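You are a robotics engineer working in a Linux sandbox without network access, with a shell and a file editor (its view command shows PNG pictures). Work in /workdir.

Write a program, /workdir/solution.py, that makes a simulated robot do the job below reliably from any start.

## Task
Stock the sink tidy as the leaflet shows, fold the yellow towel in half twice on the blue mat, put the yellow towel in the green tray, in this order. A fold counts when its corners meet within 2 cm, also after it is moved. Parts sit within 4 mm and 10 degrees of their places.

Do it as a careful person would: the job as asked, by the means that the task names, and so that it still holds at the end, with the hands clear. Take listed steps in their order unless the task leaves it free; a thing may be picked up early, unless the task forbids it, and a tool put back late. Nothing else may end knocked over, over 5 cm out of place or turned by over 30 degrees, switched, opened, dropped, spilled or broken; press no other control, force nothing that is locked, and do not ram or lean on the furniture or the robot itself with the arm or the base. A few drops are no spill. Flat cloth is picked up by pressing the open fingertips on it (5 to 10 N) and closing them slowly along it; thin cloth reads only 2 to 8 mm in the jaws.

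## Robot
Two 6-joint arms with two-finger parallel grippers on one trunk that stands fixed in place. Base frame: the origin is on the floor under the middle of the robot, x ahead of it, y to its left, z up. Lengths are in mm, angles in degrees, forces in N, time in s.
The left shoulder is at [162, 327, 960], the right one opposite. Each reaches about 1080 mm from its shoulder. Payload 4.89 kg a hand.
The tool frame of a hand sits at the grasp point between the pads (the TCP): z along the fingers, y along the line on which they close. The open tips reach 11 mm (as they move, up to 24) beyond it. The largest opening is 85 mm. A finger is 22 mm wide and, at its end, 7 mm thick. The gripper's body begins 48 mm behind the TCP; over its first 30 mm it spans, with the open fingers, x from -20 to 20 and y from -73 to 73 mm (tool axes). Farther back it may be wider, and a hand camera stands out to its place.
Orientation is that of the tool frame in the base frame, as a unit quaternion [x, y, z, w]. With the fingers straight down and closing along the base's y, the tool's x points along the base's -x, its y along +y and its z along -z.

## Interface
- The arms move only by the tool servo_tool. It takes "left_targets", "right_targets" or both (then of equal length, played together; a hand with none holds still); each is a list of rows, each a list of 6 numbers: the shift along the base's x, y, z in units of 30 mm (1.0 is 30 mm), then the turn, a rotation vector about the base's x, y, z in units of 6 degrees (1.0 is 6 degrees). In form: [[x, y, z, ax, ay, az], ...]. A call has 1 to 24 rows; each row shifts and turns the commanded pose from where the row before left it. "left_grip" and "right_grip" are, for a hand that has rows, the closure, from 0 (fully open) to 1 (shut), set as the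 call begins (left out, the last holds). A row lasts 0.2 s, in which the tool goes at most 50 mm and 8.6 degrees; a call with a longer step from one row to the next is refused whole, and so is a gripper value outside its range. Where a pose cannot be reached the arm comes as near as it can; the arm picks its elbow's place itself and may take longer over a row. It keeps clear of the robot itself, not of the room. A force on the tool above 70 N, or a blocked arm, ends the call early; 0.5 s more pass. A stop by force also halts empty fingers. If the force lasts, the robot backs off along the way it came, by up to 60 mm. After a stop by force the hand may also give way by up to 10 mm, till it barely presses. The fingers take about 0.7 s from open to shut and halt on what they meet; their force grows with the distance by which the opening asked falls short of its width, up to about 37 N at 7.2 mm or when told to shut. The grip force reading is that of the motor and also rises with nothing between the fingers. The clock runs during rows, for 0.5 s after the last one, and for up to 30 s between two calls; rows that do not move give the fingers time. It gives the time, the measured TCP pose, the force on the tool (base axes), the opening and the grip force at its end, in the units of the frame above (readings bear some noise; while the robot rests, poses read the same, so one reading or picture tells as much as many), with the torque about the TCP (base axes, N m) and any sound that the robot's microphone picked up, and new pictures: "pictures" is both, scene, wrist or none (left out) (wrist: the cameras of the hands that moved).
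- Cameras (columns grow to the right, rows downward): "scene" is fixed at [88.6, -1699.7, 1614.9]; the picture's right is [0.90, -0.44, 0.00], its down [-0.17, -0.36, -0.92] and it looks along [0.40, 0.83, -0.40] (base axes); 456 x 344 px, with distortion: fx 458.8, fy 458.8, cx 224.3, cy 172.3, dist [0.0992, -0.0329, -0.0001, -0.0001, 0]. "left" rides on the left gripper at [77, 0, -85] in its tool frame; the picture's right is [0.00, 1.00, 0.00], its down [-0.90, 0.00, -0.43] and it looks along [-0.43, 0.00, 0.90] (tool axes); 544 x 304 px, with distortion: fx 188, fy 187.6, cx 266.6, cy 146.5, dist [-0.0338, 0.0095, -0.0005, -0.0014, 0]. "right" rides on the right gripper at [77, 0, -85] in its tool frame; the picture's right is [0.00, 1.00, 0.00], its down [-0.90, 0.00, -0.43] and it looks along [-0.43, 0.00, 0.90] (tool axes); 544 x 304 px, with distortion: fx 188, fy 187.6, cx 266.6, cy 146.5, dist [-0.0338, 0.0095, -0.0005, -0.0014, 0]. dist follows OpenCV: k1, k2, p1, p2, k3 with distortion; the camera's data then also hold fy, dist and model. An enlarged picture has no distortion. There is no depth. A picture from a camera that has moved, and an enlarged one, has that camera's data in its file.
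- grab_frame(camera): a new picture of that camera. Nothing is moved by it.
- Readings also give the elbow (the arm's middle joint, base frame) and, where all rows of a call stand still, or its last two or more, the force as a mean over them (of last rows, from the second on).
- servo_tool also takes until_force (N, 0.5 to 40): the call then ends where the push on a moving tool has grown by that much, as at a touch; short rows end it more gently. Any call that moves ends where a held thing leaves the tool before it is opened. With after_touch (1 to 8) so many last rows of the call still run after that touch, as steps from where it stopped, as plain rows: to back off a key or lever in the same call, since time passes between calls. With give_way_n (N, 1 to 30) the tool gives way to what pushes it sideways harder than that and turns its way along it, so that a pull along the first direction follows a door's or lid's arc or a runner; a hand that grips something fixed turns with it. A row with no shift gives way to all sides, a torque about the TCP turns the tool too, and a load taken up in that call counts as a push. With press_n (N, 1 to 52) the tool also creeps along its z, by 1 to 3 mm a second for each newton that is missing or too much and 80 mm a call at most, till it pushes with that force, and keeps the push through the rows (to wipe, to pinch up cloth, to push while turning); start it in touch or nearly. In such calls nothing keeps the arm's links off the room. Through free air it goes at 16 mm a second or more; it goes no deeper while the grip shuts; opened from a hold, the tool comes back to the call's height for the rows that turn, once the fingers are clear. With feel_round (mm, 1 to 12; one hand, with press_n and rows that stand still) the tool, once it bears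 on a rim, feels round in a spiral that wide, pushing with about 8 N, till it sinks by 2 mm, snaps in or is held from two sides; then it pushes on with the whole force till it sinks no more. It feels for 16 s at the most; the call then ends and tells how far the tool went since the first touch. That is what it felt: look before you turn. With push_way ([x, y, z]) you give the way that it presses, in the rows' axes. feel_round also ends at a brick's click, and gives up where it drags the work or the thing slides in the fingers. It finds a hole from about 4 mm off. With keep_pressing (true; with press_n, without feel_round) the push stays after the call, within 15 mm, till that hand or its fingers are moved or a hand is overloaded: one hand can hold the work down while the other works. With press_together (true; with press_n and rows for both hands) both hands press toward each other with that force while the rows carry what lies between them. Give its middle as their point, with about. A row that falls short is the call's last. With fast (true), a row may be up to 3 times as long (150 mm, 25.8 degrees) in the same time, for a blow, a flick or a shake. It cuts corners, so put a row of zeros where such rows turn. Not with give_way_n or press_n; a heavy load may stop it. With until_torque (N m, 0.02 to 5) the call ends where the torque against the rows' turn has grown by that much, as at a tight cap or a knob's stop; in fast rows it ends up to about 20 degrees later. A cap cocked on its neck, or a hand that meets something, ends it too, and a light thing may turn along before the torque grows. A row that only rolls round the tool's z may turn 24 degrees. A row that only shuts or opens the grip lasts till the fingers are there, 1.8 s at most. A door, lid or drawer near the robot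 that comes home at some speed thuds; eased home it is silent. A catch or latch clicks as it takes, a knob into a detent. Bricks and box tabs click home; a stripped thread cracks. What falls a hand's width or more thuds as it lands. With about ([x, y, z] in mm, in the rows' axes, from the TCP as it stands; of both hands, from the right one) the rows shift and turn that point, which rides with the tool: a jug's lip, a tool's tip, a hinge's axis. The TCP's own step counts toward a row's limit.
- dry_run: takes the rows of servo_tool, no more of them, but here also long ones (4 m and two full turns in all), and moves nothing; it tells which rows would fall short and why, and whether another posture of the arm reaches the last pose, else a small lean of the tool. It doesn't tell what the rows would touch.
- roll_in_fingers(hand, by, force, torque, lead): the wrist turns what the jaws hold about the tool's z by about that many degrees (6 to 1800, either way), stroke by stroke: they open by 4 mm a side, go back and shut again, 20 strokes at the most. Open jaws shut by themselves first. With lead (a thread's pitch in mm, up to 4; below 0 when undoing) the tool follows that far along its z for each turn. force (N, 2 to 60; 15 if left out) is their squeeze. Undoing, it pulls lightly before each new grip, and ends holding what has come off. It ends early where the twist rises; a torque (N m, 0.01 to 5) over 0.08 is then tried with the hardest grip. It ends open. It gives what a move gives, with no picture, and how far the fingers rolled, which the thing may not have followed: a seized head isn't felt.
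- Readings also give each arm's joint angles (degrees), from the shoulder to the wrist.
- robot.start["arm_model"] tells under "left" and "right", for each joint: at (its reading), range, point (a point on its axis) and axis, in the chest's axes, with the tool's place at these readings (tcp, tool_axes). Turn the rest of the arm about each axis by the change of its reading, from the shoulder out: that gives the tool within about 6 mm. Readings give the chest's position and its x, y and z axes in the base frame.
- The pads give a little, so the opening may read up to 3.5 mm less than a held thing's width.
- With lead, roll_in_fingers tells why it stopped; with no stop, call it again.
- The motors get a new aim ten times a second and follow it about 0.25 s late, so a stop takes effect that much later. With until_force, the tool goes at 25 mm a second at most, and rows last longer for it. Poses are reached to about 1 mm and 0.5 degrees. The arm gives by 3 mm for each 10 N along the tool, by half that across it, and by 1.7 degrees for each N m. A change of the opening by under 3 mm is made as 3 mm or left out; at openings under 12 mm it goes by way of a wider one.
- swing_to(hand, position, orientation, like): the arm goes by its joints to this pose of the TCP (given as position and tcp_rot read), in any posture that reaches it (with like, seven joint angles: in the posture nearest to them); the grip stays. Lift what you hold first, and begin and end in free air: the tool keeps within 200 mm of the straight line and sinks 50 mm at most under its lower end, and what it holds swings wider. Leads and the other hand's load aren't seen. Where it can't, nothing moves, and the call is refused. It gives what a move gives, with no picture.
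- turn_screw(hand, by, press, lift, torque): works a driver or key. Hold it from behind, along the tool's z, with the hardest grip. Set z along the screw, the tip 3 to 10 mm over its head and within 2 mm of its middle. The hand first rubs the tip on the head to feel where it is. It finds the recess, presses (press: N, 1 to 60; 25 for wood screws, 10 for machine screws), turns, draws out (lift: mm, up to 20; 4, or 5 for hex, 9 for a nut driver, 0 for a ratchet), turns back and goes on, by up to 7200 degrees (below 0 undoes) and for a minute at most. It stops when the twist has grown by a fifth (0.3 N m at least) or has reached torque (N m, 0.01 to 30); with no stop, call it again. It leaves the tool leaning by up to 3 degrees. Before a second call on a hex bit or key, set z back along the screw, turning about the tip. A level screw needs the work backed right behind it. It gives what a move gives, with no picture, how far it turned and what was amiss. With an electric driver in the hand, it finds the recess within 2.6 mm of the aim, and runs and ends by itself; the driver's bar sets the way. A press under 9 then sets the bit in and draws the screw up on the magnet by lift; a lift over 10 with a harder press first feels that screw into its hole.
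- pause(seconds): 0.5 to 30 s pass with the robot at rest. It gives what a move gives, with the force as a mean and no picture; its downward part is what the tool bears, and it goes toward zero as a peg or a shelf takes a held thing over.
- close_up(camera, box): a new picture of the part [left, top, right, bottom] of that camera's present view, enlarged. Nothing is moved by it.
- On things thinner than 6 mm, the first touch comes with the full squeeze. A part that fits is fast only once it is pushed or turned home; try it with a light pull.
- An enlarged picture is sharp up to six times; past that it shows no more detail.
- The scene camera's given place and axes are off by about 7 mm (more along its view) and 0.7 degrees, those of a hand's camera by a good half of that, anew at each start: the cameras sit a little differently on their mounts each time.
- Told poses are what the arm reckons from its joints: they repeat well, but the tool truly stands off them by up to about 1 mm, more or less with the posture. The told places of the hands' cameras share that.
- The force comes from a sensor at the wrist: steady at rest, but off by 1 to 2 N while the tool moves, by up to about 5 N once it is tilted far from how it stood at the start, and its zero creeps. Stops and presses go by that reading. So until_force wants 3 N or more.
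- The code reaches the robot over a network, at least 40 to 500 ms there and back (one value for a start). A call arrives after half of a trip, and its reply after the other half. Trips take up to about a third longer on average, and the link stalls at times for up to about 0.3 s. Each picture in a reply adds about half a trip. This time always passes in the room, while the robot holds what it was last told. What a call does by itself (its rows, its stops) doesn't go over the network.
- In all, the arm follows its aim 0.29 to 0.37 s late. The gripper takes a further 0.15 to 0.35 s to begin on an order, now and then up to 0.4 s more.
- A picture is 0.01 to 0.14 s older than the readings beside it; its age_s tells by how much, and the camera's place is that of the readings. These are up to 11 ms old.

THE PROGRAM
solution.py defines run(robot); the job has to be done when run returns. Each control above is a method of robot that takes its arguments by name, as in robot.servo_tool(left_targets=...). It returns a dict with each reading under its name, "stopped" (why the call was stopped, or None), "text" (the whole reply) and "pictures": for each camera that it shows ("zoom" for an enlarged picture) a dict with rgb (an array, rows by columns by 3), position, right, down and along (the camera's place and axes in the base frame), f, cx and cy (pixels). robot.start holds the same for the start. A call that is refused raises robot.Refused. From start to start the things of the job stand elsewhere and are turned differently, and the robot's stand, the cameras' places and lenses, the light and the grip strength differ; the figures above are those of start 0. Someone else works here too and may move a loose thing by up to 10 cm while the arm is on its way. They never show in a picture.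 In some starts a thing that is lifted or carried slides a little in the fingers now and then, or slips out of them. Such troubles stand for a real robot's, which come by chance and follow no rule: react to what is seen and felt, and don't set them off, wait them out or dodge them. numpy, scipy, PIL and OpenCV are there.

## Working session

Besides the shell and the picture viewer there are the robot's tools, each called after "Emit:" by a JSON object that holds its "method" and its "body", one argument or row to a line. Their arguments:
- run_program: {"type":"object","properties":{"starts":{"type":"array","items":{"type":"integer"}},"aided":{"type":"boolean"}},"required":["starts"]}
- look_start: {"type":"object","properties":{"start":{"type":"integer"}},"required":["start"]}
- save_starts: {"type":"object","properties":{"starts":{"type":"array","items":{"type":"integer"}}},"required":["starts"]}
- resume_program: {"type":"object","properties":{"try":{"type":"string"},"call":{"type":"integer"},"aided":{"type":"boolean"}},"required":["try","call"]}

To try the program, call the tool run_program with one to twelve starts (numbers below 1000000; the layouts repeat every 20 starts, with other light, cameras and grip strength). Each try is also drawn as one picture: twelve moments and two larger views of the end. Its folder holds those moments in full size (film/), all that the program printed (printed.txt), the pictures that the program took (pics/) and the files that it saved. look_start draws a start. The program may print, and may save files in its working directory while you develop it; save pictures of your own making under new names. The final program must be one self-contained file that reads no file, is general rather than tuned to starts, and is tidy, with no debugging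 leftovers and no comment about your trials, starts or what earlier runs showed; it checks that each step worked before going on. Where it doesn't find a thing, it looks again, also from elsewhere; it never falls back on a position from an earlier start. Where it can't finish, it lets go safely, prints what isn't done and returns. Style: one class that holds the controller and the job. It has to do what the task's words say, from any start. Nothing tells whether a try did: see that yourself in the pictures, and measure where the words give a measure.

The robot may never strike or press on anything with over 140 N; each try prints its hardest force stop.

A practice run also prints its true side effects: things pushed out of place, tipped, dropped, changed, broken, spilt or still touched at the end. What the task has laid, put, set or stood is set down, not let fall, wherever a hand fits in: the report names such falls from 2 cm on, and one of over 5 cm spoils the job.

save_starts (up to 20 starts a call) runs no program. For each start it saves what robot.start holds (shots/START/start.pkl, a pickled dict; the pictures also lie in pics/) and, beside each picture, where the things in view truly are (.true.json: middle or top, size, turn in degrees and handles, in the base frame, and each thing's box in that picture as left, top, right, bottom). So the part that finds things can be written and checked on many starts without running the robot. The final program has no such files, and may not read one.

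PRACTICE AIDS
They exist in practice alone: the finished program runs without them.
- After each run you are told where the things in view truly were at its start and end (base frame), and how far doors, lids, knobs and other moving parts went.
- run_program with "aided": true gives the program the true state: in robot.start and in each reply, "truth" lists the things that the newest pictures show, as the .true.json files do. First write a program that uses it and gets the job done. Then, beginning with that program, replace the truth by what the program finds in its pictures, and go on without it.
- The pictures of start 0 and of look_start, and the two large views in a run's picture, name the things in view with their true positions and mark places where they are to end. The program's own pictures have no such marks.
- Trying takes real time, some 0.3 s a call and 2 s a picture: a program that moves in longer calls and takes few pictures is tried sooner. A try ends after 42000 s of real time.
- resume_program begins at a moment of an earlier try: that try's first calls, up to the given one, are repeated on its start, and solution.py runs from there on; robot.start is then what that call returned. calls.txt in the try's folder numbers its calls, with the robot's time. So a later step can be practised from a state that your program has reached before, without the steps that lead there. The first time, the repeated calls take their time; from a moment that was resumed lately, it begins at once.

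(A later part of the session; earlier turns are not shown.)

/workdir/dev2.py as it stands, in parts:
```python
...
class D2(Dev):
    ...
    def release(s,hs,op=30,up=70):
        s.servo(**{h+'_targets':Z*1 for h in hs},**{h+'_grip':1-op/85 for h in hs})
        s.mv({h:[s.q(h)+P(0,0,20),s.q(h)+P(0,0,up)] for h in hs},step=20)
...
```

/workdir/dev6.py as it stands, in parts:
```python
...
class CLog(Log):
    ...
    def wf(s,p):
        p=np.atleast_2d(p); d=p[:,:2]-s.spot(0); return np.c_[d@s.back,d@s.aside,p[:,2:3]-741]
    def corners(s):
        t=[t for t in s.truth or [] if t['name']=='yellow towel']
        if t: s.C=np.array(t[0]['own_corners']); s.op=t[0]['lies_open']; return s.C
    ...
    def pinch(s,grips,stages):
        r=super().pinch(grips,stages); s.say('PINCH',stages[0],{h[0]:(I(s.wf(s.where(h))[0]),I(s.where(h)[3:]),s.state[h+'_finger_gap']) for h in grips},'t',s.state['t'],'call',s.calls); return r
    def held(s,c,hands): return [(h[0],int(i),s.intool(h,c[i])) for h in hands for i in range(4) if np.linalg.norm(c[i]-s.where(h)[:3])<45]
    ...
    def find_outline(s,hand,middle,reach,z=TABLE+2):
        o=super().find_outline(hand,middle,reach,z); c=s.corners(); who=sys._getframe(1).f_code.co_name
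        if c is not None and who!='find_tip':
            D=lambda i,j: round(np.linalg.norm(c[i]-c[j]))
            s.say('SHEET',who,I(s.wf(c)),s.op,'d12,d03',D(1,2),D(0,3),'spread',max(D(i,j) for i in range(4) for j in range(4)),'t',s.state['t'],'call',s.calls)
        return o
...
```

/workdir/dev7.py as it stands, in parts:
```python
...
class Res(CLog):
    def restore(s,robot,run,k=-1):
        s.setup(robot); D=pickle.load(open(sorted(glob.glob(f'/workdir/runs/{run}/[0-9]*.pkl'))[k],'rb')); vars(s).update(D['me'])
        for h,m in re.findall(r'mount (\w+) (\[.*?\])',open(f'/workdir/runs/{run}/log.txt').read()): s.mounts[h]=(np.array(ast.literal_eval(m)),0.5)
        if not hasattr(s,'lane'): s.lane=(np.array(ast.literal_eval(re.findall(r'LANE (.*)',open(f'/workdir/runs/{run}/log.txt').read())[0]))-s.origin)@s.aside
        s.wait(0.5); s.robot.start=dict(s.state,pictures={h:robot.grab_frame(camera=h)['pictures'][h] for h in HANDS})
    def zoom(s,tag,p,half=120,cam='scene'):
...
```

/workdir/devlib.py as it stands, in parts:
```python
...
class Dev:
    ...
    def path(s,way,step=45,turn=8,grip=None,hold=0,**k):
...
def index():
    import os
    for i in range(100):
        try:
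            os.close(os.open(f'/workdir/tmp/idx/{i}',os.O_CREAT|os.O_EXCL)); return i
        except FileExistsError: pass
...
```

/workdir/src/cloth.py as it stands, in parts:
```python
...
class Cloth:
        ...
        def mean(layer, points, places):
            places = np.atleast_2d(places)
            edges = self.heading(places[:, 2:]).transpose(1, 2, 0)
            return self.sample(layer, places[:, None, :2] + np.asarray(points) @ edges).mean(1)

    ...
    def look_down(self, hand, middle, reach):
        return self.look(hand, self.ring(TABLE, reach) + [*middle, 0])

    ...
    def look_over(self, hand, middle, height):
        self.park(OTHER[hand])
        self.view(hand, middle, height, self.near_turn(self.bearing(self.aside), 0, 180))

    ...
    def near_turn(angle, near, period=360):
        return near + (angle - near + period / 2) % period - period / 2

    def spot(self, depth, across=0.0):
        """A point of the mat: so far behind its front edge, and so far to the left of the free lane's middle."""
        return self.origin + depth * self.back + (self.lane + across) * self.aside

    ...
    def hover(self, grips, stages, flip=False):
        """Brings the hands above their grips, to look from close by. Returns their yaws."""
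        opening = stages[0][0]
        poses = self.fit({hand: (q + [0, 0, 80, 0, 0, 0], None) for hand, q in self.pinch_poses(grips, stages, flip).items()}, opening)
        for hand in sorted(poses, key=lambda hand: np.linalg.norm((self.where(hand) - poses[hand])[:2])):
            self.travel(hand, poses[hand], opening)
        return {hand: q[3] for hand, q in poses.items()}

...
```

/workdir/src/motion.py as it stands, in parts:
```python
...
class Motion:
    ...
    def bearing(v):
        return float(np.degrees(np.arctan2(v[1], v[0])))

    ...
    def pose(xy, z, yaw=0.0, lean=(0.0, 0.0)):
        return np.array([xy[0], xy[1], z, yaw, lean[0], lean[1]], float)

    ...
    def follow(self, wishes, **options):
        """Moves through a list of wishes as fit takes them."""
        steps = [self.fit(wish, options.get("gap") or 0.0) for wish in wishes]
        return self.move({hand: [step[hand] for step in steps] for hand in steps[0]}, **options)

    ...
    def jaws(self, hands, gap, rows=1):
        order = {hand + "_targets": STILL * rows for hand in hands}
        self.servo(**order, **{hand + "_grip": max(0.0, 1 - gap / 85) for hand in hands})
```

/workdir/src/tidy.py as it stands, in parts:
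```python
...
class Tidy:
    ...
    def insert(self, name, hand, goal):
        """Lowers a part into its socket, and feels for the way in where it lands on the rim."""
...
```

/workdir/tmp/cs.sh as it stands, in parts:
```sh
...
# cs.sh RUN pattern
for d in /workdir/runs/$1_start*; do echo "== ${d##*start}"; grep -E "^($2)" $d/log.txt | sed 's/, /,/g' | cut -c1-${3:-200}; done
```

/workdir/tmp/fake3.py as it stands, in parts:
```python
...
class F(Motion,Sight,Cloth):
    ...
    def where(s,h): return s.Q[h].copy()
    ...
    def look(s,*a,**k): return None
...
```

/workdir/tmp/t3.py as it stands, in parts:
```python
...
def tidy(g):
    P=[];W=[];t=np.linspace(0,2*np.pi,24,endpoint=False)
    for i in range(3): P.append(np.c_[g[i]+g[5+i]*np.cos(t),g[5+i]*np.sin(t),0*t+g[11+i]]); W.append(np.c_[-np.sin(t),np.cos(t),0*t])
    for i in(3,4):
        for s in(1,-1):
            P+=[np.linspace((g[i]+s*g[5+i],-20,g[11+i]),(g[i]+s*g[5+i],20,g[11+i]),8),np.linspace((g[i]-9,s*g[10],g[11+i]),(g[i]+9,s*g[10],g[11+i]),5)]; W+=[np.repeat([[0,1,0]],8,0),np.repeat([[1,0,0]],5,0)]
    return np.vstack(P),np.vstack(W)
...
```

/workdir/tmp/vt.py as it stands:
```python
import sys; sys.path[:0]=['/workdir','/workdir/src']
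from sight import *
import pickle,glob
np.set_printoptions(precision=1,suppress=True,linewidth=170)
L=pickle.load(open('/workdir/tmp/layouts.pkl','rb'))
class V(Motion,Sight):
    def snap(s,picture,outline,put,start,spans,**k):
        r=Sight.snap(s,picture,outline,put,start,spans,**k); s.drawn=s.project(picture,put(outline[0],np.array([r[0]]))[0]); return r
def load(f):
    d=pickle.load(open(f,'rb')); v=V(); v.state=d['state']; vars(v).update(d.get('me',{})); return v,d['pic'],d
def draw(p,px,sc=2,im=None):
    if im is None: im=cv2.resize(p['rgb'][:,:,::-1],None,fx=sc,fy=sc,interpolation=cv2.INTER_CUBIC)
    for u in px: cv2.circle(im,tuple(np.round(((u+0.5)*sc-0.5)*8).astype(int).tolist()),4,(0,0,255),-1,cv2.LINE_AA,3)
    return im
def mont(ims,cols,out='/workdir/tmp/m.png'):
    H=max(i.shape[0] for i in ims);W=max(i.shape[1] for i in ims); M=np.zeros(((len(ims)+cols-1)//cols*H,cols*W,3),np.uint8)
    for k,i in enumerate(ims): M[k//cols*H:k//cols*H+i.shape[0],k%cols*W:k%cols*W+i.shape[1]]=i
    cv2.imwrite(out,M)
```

```bash
cd /workdir; grep -E "^(VAR|PINCH|TIP|PEEK|HELD|SHEET|LIFT|TRAY|   !)" runs/036_start218/log.txt | sed 's/, /,/g' | cut -c1-190 | sed -n '/TAUT\|PEEK taut/,$p'; grep -E "^(PEEK|SHEET|HELD)" runs/036_start203/log.txt | sed 's/, /,/g'; for s in 200 207 205; do grep -A3 "^PINCH" runs/036_start$s/log.txt | sed 's/.*gap/gap/' | head -3;  done; grep -B3 -A2 "held thing" runs/036_start205/log.txt | cut -c1-150
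```

```text
PEEK taut [[269,3,74],[230,-4,327],[-139,4,334],[-113,-30,66]] 0.13
PEEK lay_down [[248,151,0],[233,-138,9],[-129,-128,17],[-40,49,-101]] 0.78
HELD [('l',1,[-5,1,3]),('r',2,[6,0,-5])] t 238.7 call 122
SHEET take_edge [[245,149,0],[252,-146,0],[-30,-154,-135],[-12,85,-116]] 0.69 d12,d03 313 289 spread 431 t 250.0 call 127
TIP take_edge l ([245,150],-131,98) [(0,[0,-1,0])]
TIP take_edge r ([252,-145],136,93) [(1,[0,-1,0])]
PINCH (36,2.5) {'l': ([223,136,2],[1,0,-8],2.4),'r': ([229,-132,0],[2,1,-8],2.9)} t 269.6 call 138
LIFT ([[223,149,60],[230,-144,60],[-29,-153,-117],[-16,102,-107]],[('l',0,[11,0,-1]),('r',1,[-10,0,-1])]) call 141
PEEK fold_hang [[273,146,399],[272,-145,401],[241,-154,21],[275,123,17]] 0.09
HELD [('l',0,[11,0,0]),('r',1,[-10,0,0])] t 276.1 call 143
TIP fold l False [(3,[-23,-14,14])]
TIP fold r ([232,-154],130,85) [(2,[-6,5,10])]
PEEK fold_hang [[271,146,398],[272,-146,401],[236,-154,21],[271,123,21]] 0.1
HELD [('l',0,[12,0,0]),('r',1,[-10,0,0])] t 290.7 call 150
TIP fold l ([247,127],-148,121) [(3,[-8,4,13])]
TIP fold r ([241,-158],131,87) [(2,[-6,5,10])]
PEEK fold_down [[231,131,11],[225,-161,12],[247,-153,9],[239,132,12]] 0.49
HELD [('l',0,[11,0,0]),('l',3,[12,8,-1]),('r',1,[-10,0,0]),('r',2,[-2,21,3])] t 303.0 call 156
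SHEET take_edge [[241,131,6],[239,-159,2],[250,-154,0],[244,136,9]] 0.5 d12,d03 12 7 spread 295 t 313.4 call 161
TIP take_edge l ([250,-152],150,120) [(1,[-11,-7,2]),(2,[0,-2,0])]
TIP take_edge r ([54,-162],48,85) []
   ! 329.9 stopped in row 6 (right hand): the held thing left the tool; the comma []
PINCH (56,5) {'l': ([226,-133,1],[-42,-7,-8],4.1),'r': ([76,-142,1],[48,-7,7],2.9)} t 333.9 call 172
LIFT ([[247,111,2],[220,-144,68],[228,-135,58],[250,119,2]],[('l',1,[-14,1,-10]),('l',2,[-2,1,0])]) call 175
PEEK fold_hang [[257,-80,63],[208,-96,309],[216,-88,298],[217,-61,35]] 0.12
HELD [('l',1,[-14,1,-10]),('l',2,[-3,1,1])] t 339.8 call 177
TIP fold l False [(3,[-31,22,0])]
TIP fold r ([47,-29],75,64) []
PEEK fold_hang [[258,-81,63],[208,-95,308],[216,-87,297],[217,-78,32]] 0.13
HELD [('l',1,[-14,1,-9]),('l',2,[-2,1,2])] t 351.1 call 183
TIP fold l False [(3,[-32,22,0])]
TIP fold r ([42,-23],63,72) []
PEEK fold_hang [[261,-82,63],[208,-95,308],[216,-87,297],[218,-79,32]] 0.12
HELD [('l',1,[-14,1,-10]),('l',2,[-3,1,1])] t 362.6 call 189
TIP fold l False [(3,[-31,18,0])]
TIP fold r ([41,-32],62,56) []
SHEET spread_out [[164,10,2],[328,19,1],[293,-69,26],[121,-147,0]] 0.25 d12,d03 98 163 spread 266 t 129.8 call 71
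PEEK taut [[248,4,81],[230,3,326],[-135,-4,342],[-144,5,95]] 0.15
PEEK lay_down [[257,115,0],[233,-130,9],[-124,-137,23],[-68,72,-107]] 0.78
HELD [('l',1,[3,0,2]),('r',2,[-5,0,-12])] t 193.2 call 102
SHEET take_edge [[255,113,0],[238,-128,0],[-50,-135,-130],[-8,95,-125]] 0.61 d12,d03 316 292 spread 414 t 203.8 call 107
PINCH (36, 2.5) {'l': ([173, 11, 1], [-10, -1, -8], 11.9)} t 172.1 call 110
gap [11.9, 85.0] 
gap [11.9, 36.4] 
PINCH (36, 2.5) {'l': ([171, 0, 5], [-14, -2, -8], 13.6)} t 204.7 call 112
gap [13.6, 85.2] 
gap [13.6, 36.4] 
PINCH (36, 2.5) {'l': ([184, -11, 3], [-8, 11, -10], 6.5)} t 205.2 call 102
gap [6.5, 85.2] 
gap [6.5, 36.0] 
  mv take 110.4 {'l': [749, 108, 758, 3, 0, 0]} [('l', [14, 165])] ap 414 err [0.9] gap [66.0, 85.2] 
  jaws 37 [(34.7, 15.5)]
TOOK block (0, 0) 34.7 15.5
   ! 115.5 stopped in row 1 (left hand): the held thing left the tool; the comman []
  mv carry 115.5 {'l': [773, 17, 790, 4, 0, 0]} [('l', [15, 102])] ap 393 err [96.9] gap [38.4, 85.2] stopped in row 1 (left hand): the held t
  jaws 66 [(66.3, 0.1)]
--
   part block [0.5, 0.9, 0.2] score 0.94 0.18
  mv take 131.7 {'l': [746, 109, 791, 3, 0, 0]} [('l', [40, 167])] ap 414 err [0.7] gap [66.3, 85.2] 
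  mv take 134.3 {'l': [746, 109, 758, 3, 0, 0]} [('l', [14, 168])] ap 414 err [0.8] gap [66.3, 85.2] 
   ! 137.3 stopped in row 6 (left hand): the held thing left the tool; the comman []
  jaws 37 [(35.3, 16.4)]
TOOK block (0, 0) 35.3 16.4
```

```bash
cd /workdir/tmp; ls ../runs/036_start218 | tail -32 | tr '\n' ' '; python wm.py 036 218 'take_edge:3,take_edge:4,take_edge:5,fold:6,fold:7,fold:8,fold:9' 4 170 0.85 150 -30 && cp m.png m_a.png; cd ../runs/036_start218; python - <<'E'
import cv2,glob,numpy as np
f=sorted(glob.glob('*fold_hang.png')); print(f)
cv2.imwrite('/workdir/tmp/m_b.png',np.hstack([cv2.resize(cv2.imread(x)[70:260,130:360],None,fx=3,fy=3,interpolation=cv2.INTER_CUBIC) for x in (f[0],f[2])]))
E
```

```text
037_take_edgel.pkl 038_take_edger.pkl 039_glidel.pkl 040_glider.pkl 041_fold_hang.png 042_foldl.pkl 043_foldr.pkl 044_fold_hang.png 045_foldl.pkl 046_foldr.pkl 047_fold_down.png 048_take_edger.pkl 049_take_edgel.pkl 050_take_edger.pkl 051_glidel.pkl 052_glider.pkl 053_fold_hang.png 054_foldl.pkl 055_foldr.pkl 056_fold_hang.png 057_foldl.pkl 058_foldr.pkl 059_fold_hang.png 060_foldl.pkl 061_foldr.pkl calls.txt film film.png log.txt pics printed.txt solution.py ['041_fold_hang.png', '044_fold_hang.png', '053_fold_hang.png', '056_fold_hang.png', '059_fold_hang.png']
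```

View /workdir/tmp/m_a.png

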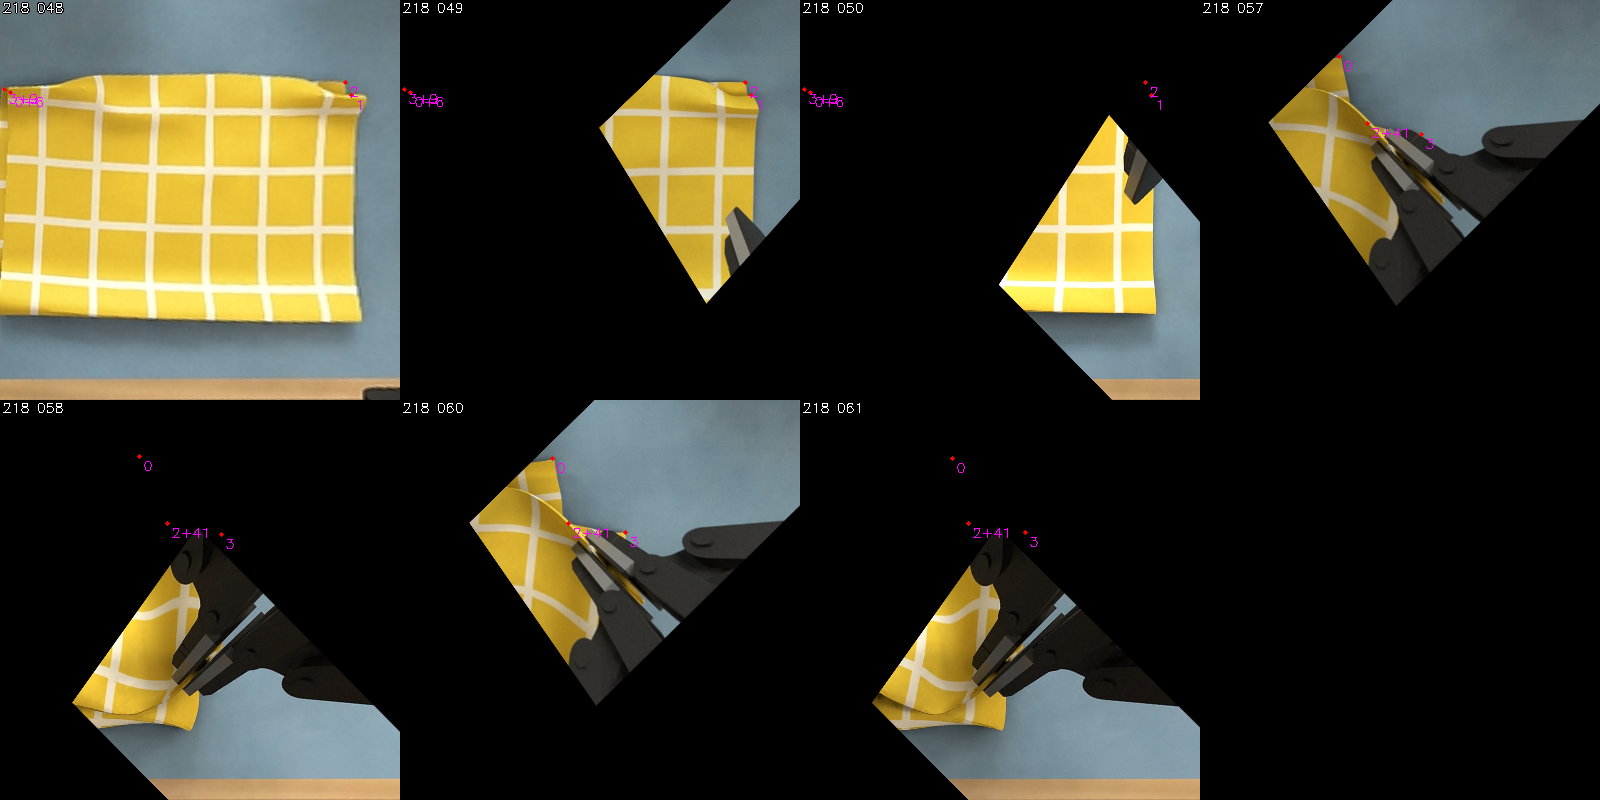

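View /workdir/tmp/m_b.png

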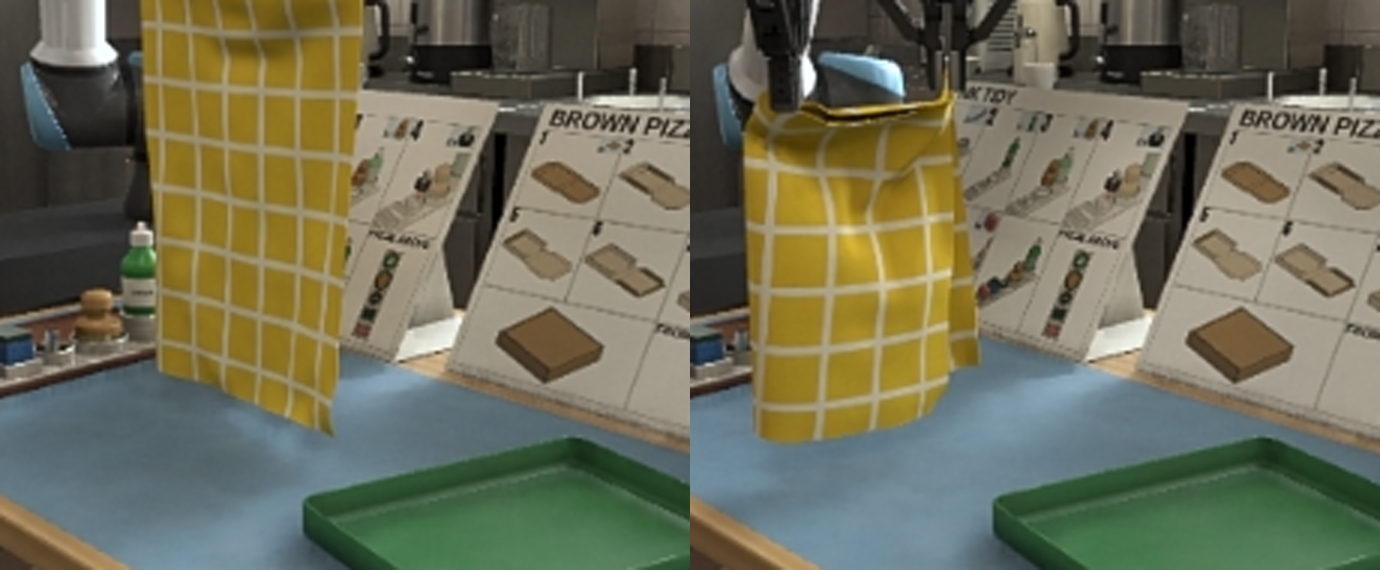

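```bash
cd /workdir
cat > solution.py <<'E'
import sys; sys.path.insert(0,'/workdir')
from dev7 import *
class Job(Res,Motion,Sight,Tidy,Cloth): pass
S44=((44,5),(26,7),(0,13))
V=[dict(side=1,st=S44,roll=0,h=13,wipe=30),dict(side=-1,st=S44,roll=0,h=13,wipe=30),dict(side=1,st=S44,roll=25,h=14,wipe=30),dict(side=-1,st=S44,roll=25,h=14,wipe=30)]
def run(robot):
    s=Job(); s.restore(robot,'035_start198',22); v=V[index()%len(V)]; print(v)
    way=v['side']*s.aside; c=s.corners() if s.truth else None
    s.look_down('right',s.spot(160),240); c=s.corners(); lo,hi,tlo,thi=(3,0,2,1) if v['side']>0 else (2,1,3,0)
    out=max(c[lo,:2]@way,c[hi,:2]@way); n=min(c[lo,:2]@s.back,c[hi,:2]@s.back)
    P={'left':way*(out+7)+s.back*(n-14),'right':way*(out+7)+s.back*(s.spot(52+26)@s.back)}
    g=lambda y:{h:(P[h],-way,s.near_turn(s.bearing(way)+90,y[h],180)) for h in HANDS}
    y=s.hover(g({'left':0,'right':0}),v['st'],flip=True); s.pinch(g(y),v['st']); t0=s.state['t']
    now={h:s.where(h) for h in HANDS}; inset=out-np.mean([q[:2]@way for q in now.values()]); far=(c[tlo,:2]+c[thi,:2])@way/2; R=(out-far)/2-inset
    print('inset',round(inset),'gaps',[s.state[h+'_finger_gap'] for h in HANDS])
    def at(a,z,roll): return {h:(s.pose(q[:2]-way*(R+a),TABLE+z,q[3],way*roll),None) for h,q in now.items()}
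    s.follow([at(-.8*R,.42*R,0)],step=20); s.look_down('left',P['left'],90); c=s.corners(); print('lift',I(s.wf(c)),s.held(c,['left']))
    s.follow([at(-.35*R,.75*R,0),at(.15*R,.8*R,v['roll']/3),at(.7*R,.5*R,v['roll']*.8),at(R-8,v['h']+14,v['roll']),at(R,v['h'],v['roll'])],step=24,rest=1)
    s.zoom('down',s.where('left')[:3],70); s.jaws(HANDS,28,rows=1); print('held',round(s.state['t']-t0,1))
    s.follow([at(R+v['wipe'],v['h'],v['roll']),at(R+v['wipe']+10,50,v['roll']/2)],step=14)
    s.zoom('out',np.r_[s.where('left')[:2],750],70)
    s.look_over('right',s.spot(150),200); s.find_outline('right',s.spot(150),170); c=s.corners(); print('END',I(s.wf(c)),s.op)
E
rm -f tmp/idx/*; ls runs/035_start198/0*.pkl | sed -n '23p'
```

```text
runs/035_start198/029_foldr.pkl
```

Emit:
{"method": "resume_program", "body": {
  "try": "035_start198",
  "call": 79,
  "aided": true
}}

```text
start 198: the program ran to its end; ended at 180 s after 24 calls; force stops 0; side effects: none; picture: runs/037_start198/film.png
truly, at the start (base frame, mm): white sink tidy middle [431.0, -6.0, 762.0], turned 3.0 degrees; small dish soap bottle middle [332.0, 116.0, 808.0], turned 3.0 degrees; wooden palm brush middle [336.0, 38.0, 775.0], turned -177.0 degrees; black sink stopper middle [340.0, -36.0, 760.0], turned -177.0 degrees; blue scouring block middle [343.0, -97.0, 765.0], turned 3.0 degrees; pink soap bar middle [346.0, -152.0, 764.0], turned 3.0 degrees; yellow towel middle [728.0, -13.0, 760.0], its own corners [[655.0, -66.0, 743.0], [645.0, 98.0, 742.0], [733.0, 63.0, 767.0], [812.0, -109.0, 741.0]], 25% lying open; blue mat top [715.0, 10.0, 740.0], turned 0.0 degrees; linen tray top [1025.0, 1.0, 744.0], turned -13.0 degrees; sink tidy leaflet middle [453.0,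 357.0, 873.0], turned -3.0 degrees; small brown tray middle [381.0, -9.0, 746.0], turned 3.0 degrees; pizza box leaflet middle [920.0, 368.0, 873.0], turned 0.0 degrees
truly, at the end (base frame, mm): white sink tidy middle [431.0, -6.0, 762.0], turned 3.0 degrees; small dish soap bottle middle [332.0, 116.0, 808.0], turned 3.0 degrees; wooden palm brush middle [336.0, 38.0, 775.0], turned -177.0 degrees; black sink stopper middle [340.0, -36.0, 760.0], turned -177.0 degrees; blue scouring block middle [343.0, -97.0, 765.0], turned 3.0 degrees; pink soap bar middle [346.0, -152.0, 764.0], turned 3.0 degrees; yellow towel middle [749.0, -77.0, 745.0], its own corners [[830.0, 28.0, 744.0], [802.0, 27.0, 741.0], [808.0, 18.0, 741.0], [801.0, 16.0, 748.0]], 28% lying open; blue mat top [715.0, 10.0, 740.0], turned 0.0 degrees; linen tray top [1025.0, 1.0, 744.0], turned -13.0 degrees; sink tidy leaflet middle [453.0, 357.0, 873.0], turned -3.0 degrees; small brown tray middle [381.0, -9.0, 746.0], turned 3.0 degrees; green tray middle [1025.0, 1.0, 754.0], turned -13.0 degrees
{'side': 1, 'st': ((44, 5), (26, 7), (0, 13)), 'roll': 0, 'h': 13, 'wipe': 30}
inset 24 gaps [3.2, 3.2]
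lift [[262, 96, 59], [248, -144, 4], [248, -150, 0], [248, 92, 57]] [('l', 0, [-34, 4, -14]), ('l', 3, [-20, 0, -10])]
down [[260, -120, 19], [258, -140, 1], [249, -147, 0], [248, -126, 16]] 166.7 16
held 8.2
out [[259, -168, 3], [258, -140, 0], [249, -146, 0], [247, -139, 7]] 172.0 19
END [[259, -168, 3], [258, -140, 0], [249, -146, 0], [247, -139, 7]] 0.28
```

```bash
cd /workdir; ls; ls runs | tail -5; cat solution.py; wc -l src/*.py
```

```text
__pycache__
bench.py
dev2.py
dev3.py
dev4.py
dev5.py
dev6.py
dev7.py
devlib.py
mont.py
pics
runs
shots
solution.py
src
start0
tmp
036_start211
036_start215
036_start216
036_start218
037_start198
import sys; sys.path.insert(0,'/workdir')
from dev7 import *
class Job(Res,Motion,Sight,Tidy,Cloth): pass
S44=((44,5),(26,7),(0,13))
V=[dict(side=1,st=S44,roll=0,h=13,wipe=30),dict(side=-1,st=S44,roll=0,h=13,wipe=30),dict(side=1,st=S44,roll=25,h=14,wipe=30),dict(side=-1,st=S44,roll=25,h=14,wipe=30)]
def run(robot):
    s=Job(); s.restore(robot,'035_start198',22); v=V[index()%len(V)]; print(v)
    way=v['side']*s.aside; c=s.corners() if s.truth else None
    s.look_down('right',s.spot(160),240); c=s.corners(); lo,hi,tlo,thi=(3,0,2,1) if v['side']>0 else (2,1,3,0)
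    out=max(c[lo,:2]@way,c[hi,:2]@way); n=min(c[lo,:2]@s.back,c[hi,:2]@s.back)
    P={'left':way*(out+7)+s.back*(n-14),'right':way*(out+7)+s.back*(s.spot(52+26)@s.back)}
    g=lambda y:{h:(P[h],-way,s.near_turn(s.bearing(way)+90,y[h],180)) for h in HANDS}
    y=s.hover(g({'left':0,'right':0}),v['st'],flip=True); s.pinch(g(y),v['st']); t0=s.state['t']
    now={h:s.where(h) for h in HANDS}; inset=out-np.mean([q[:2]@way for q in now.values()]); far=(c[tlo,:2]+c[thi,:2])@way/2; R=(out-far)/2-inset
    print('inset',round(inset),'gaps',[s.state[h+'_finger_gap'] for h in HANDS])
    def at(a,z,roll): return {h:(s.pose(q[:2]-way*(R+a),TABLE+z,q[3],way*roll),None) for h,q in now.items()}
    s.follow([at(-.8*R,.42*R,0)],step=20); s.look_down('left',P['left'],90); c=s.corners(); print('lift',I(s.wf(c)),s.held(c,['left']))
    s.follow([at(-.35*R,.75*R,0),at(.15*R,.8*R,v['roll']/3),at(.7*R,.5*R,v['roll']*.8),at(R-8,v['h']+14,v['roll']),at(R,v['h'],v['roll'])],step=24,rest=1)
    s.zoom('down',s.where('left')[:3],70); s.jaws(HANDS,28,rows=1); print('held',round(s.state['t']-t0,1))
    s.follow([at(R+v['wipe'],v['h'],v['roll']),at(R+v['wipe']+10,50,v['roll']/2)],step=14)
    s.zoom('out',np.r_[s.where('left')[:2],750],70)
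    s.look_over('right',s.spot(150),200); s.find_outline('right',s.spot(150),170); c=s.corners(); print('END',I(s.wf(c)),s.op)
  450 src/cloth.py
  221 src/motion.py
  322 src/sight.py
  177 src/tidy.py
   74 src/towel.py
 1244 total
```

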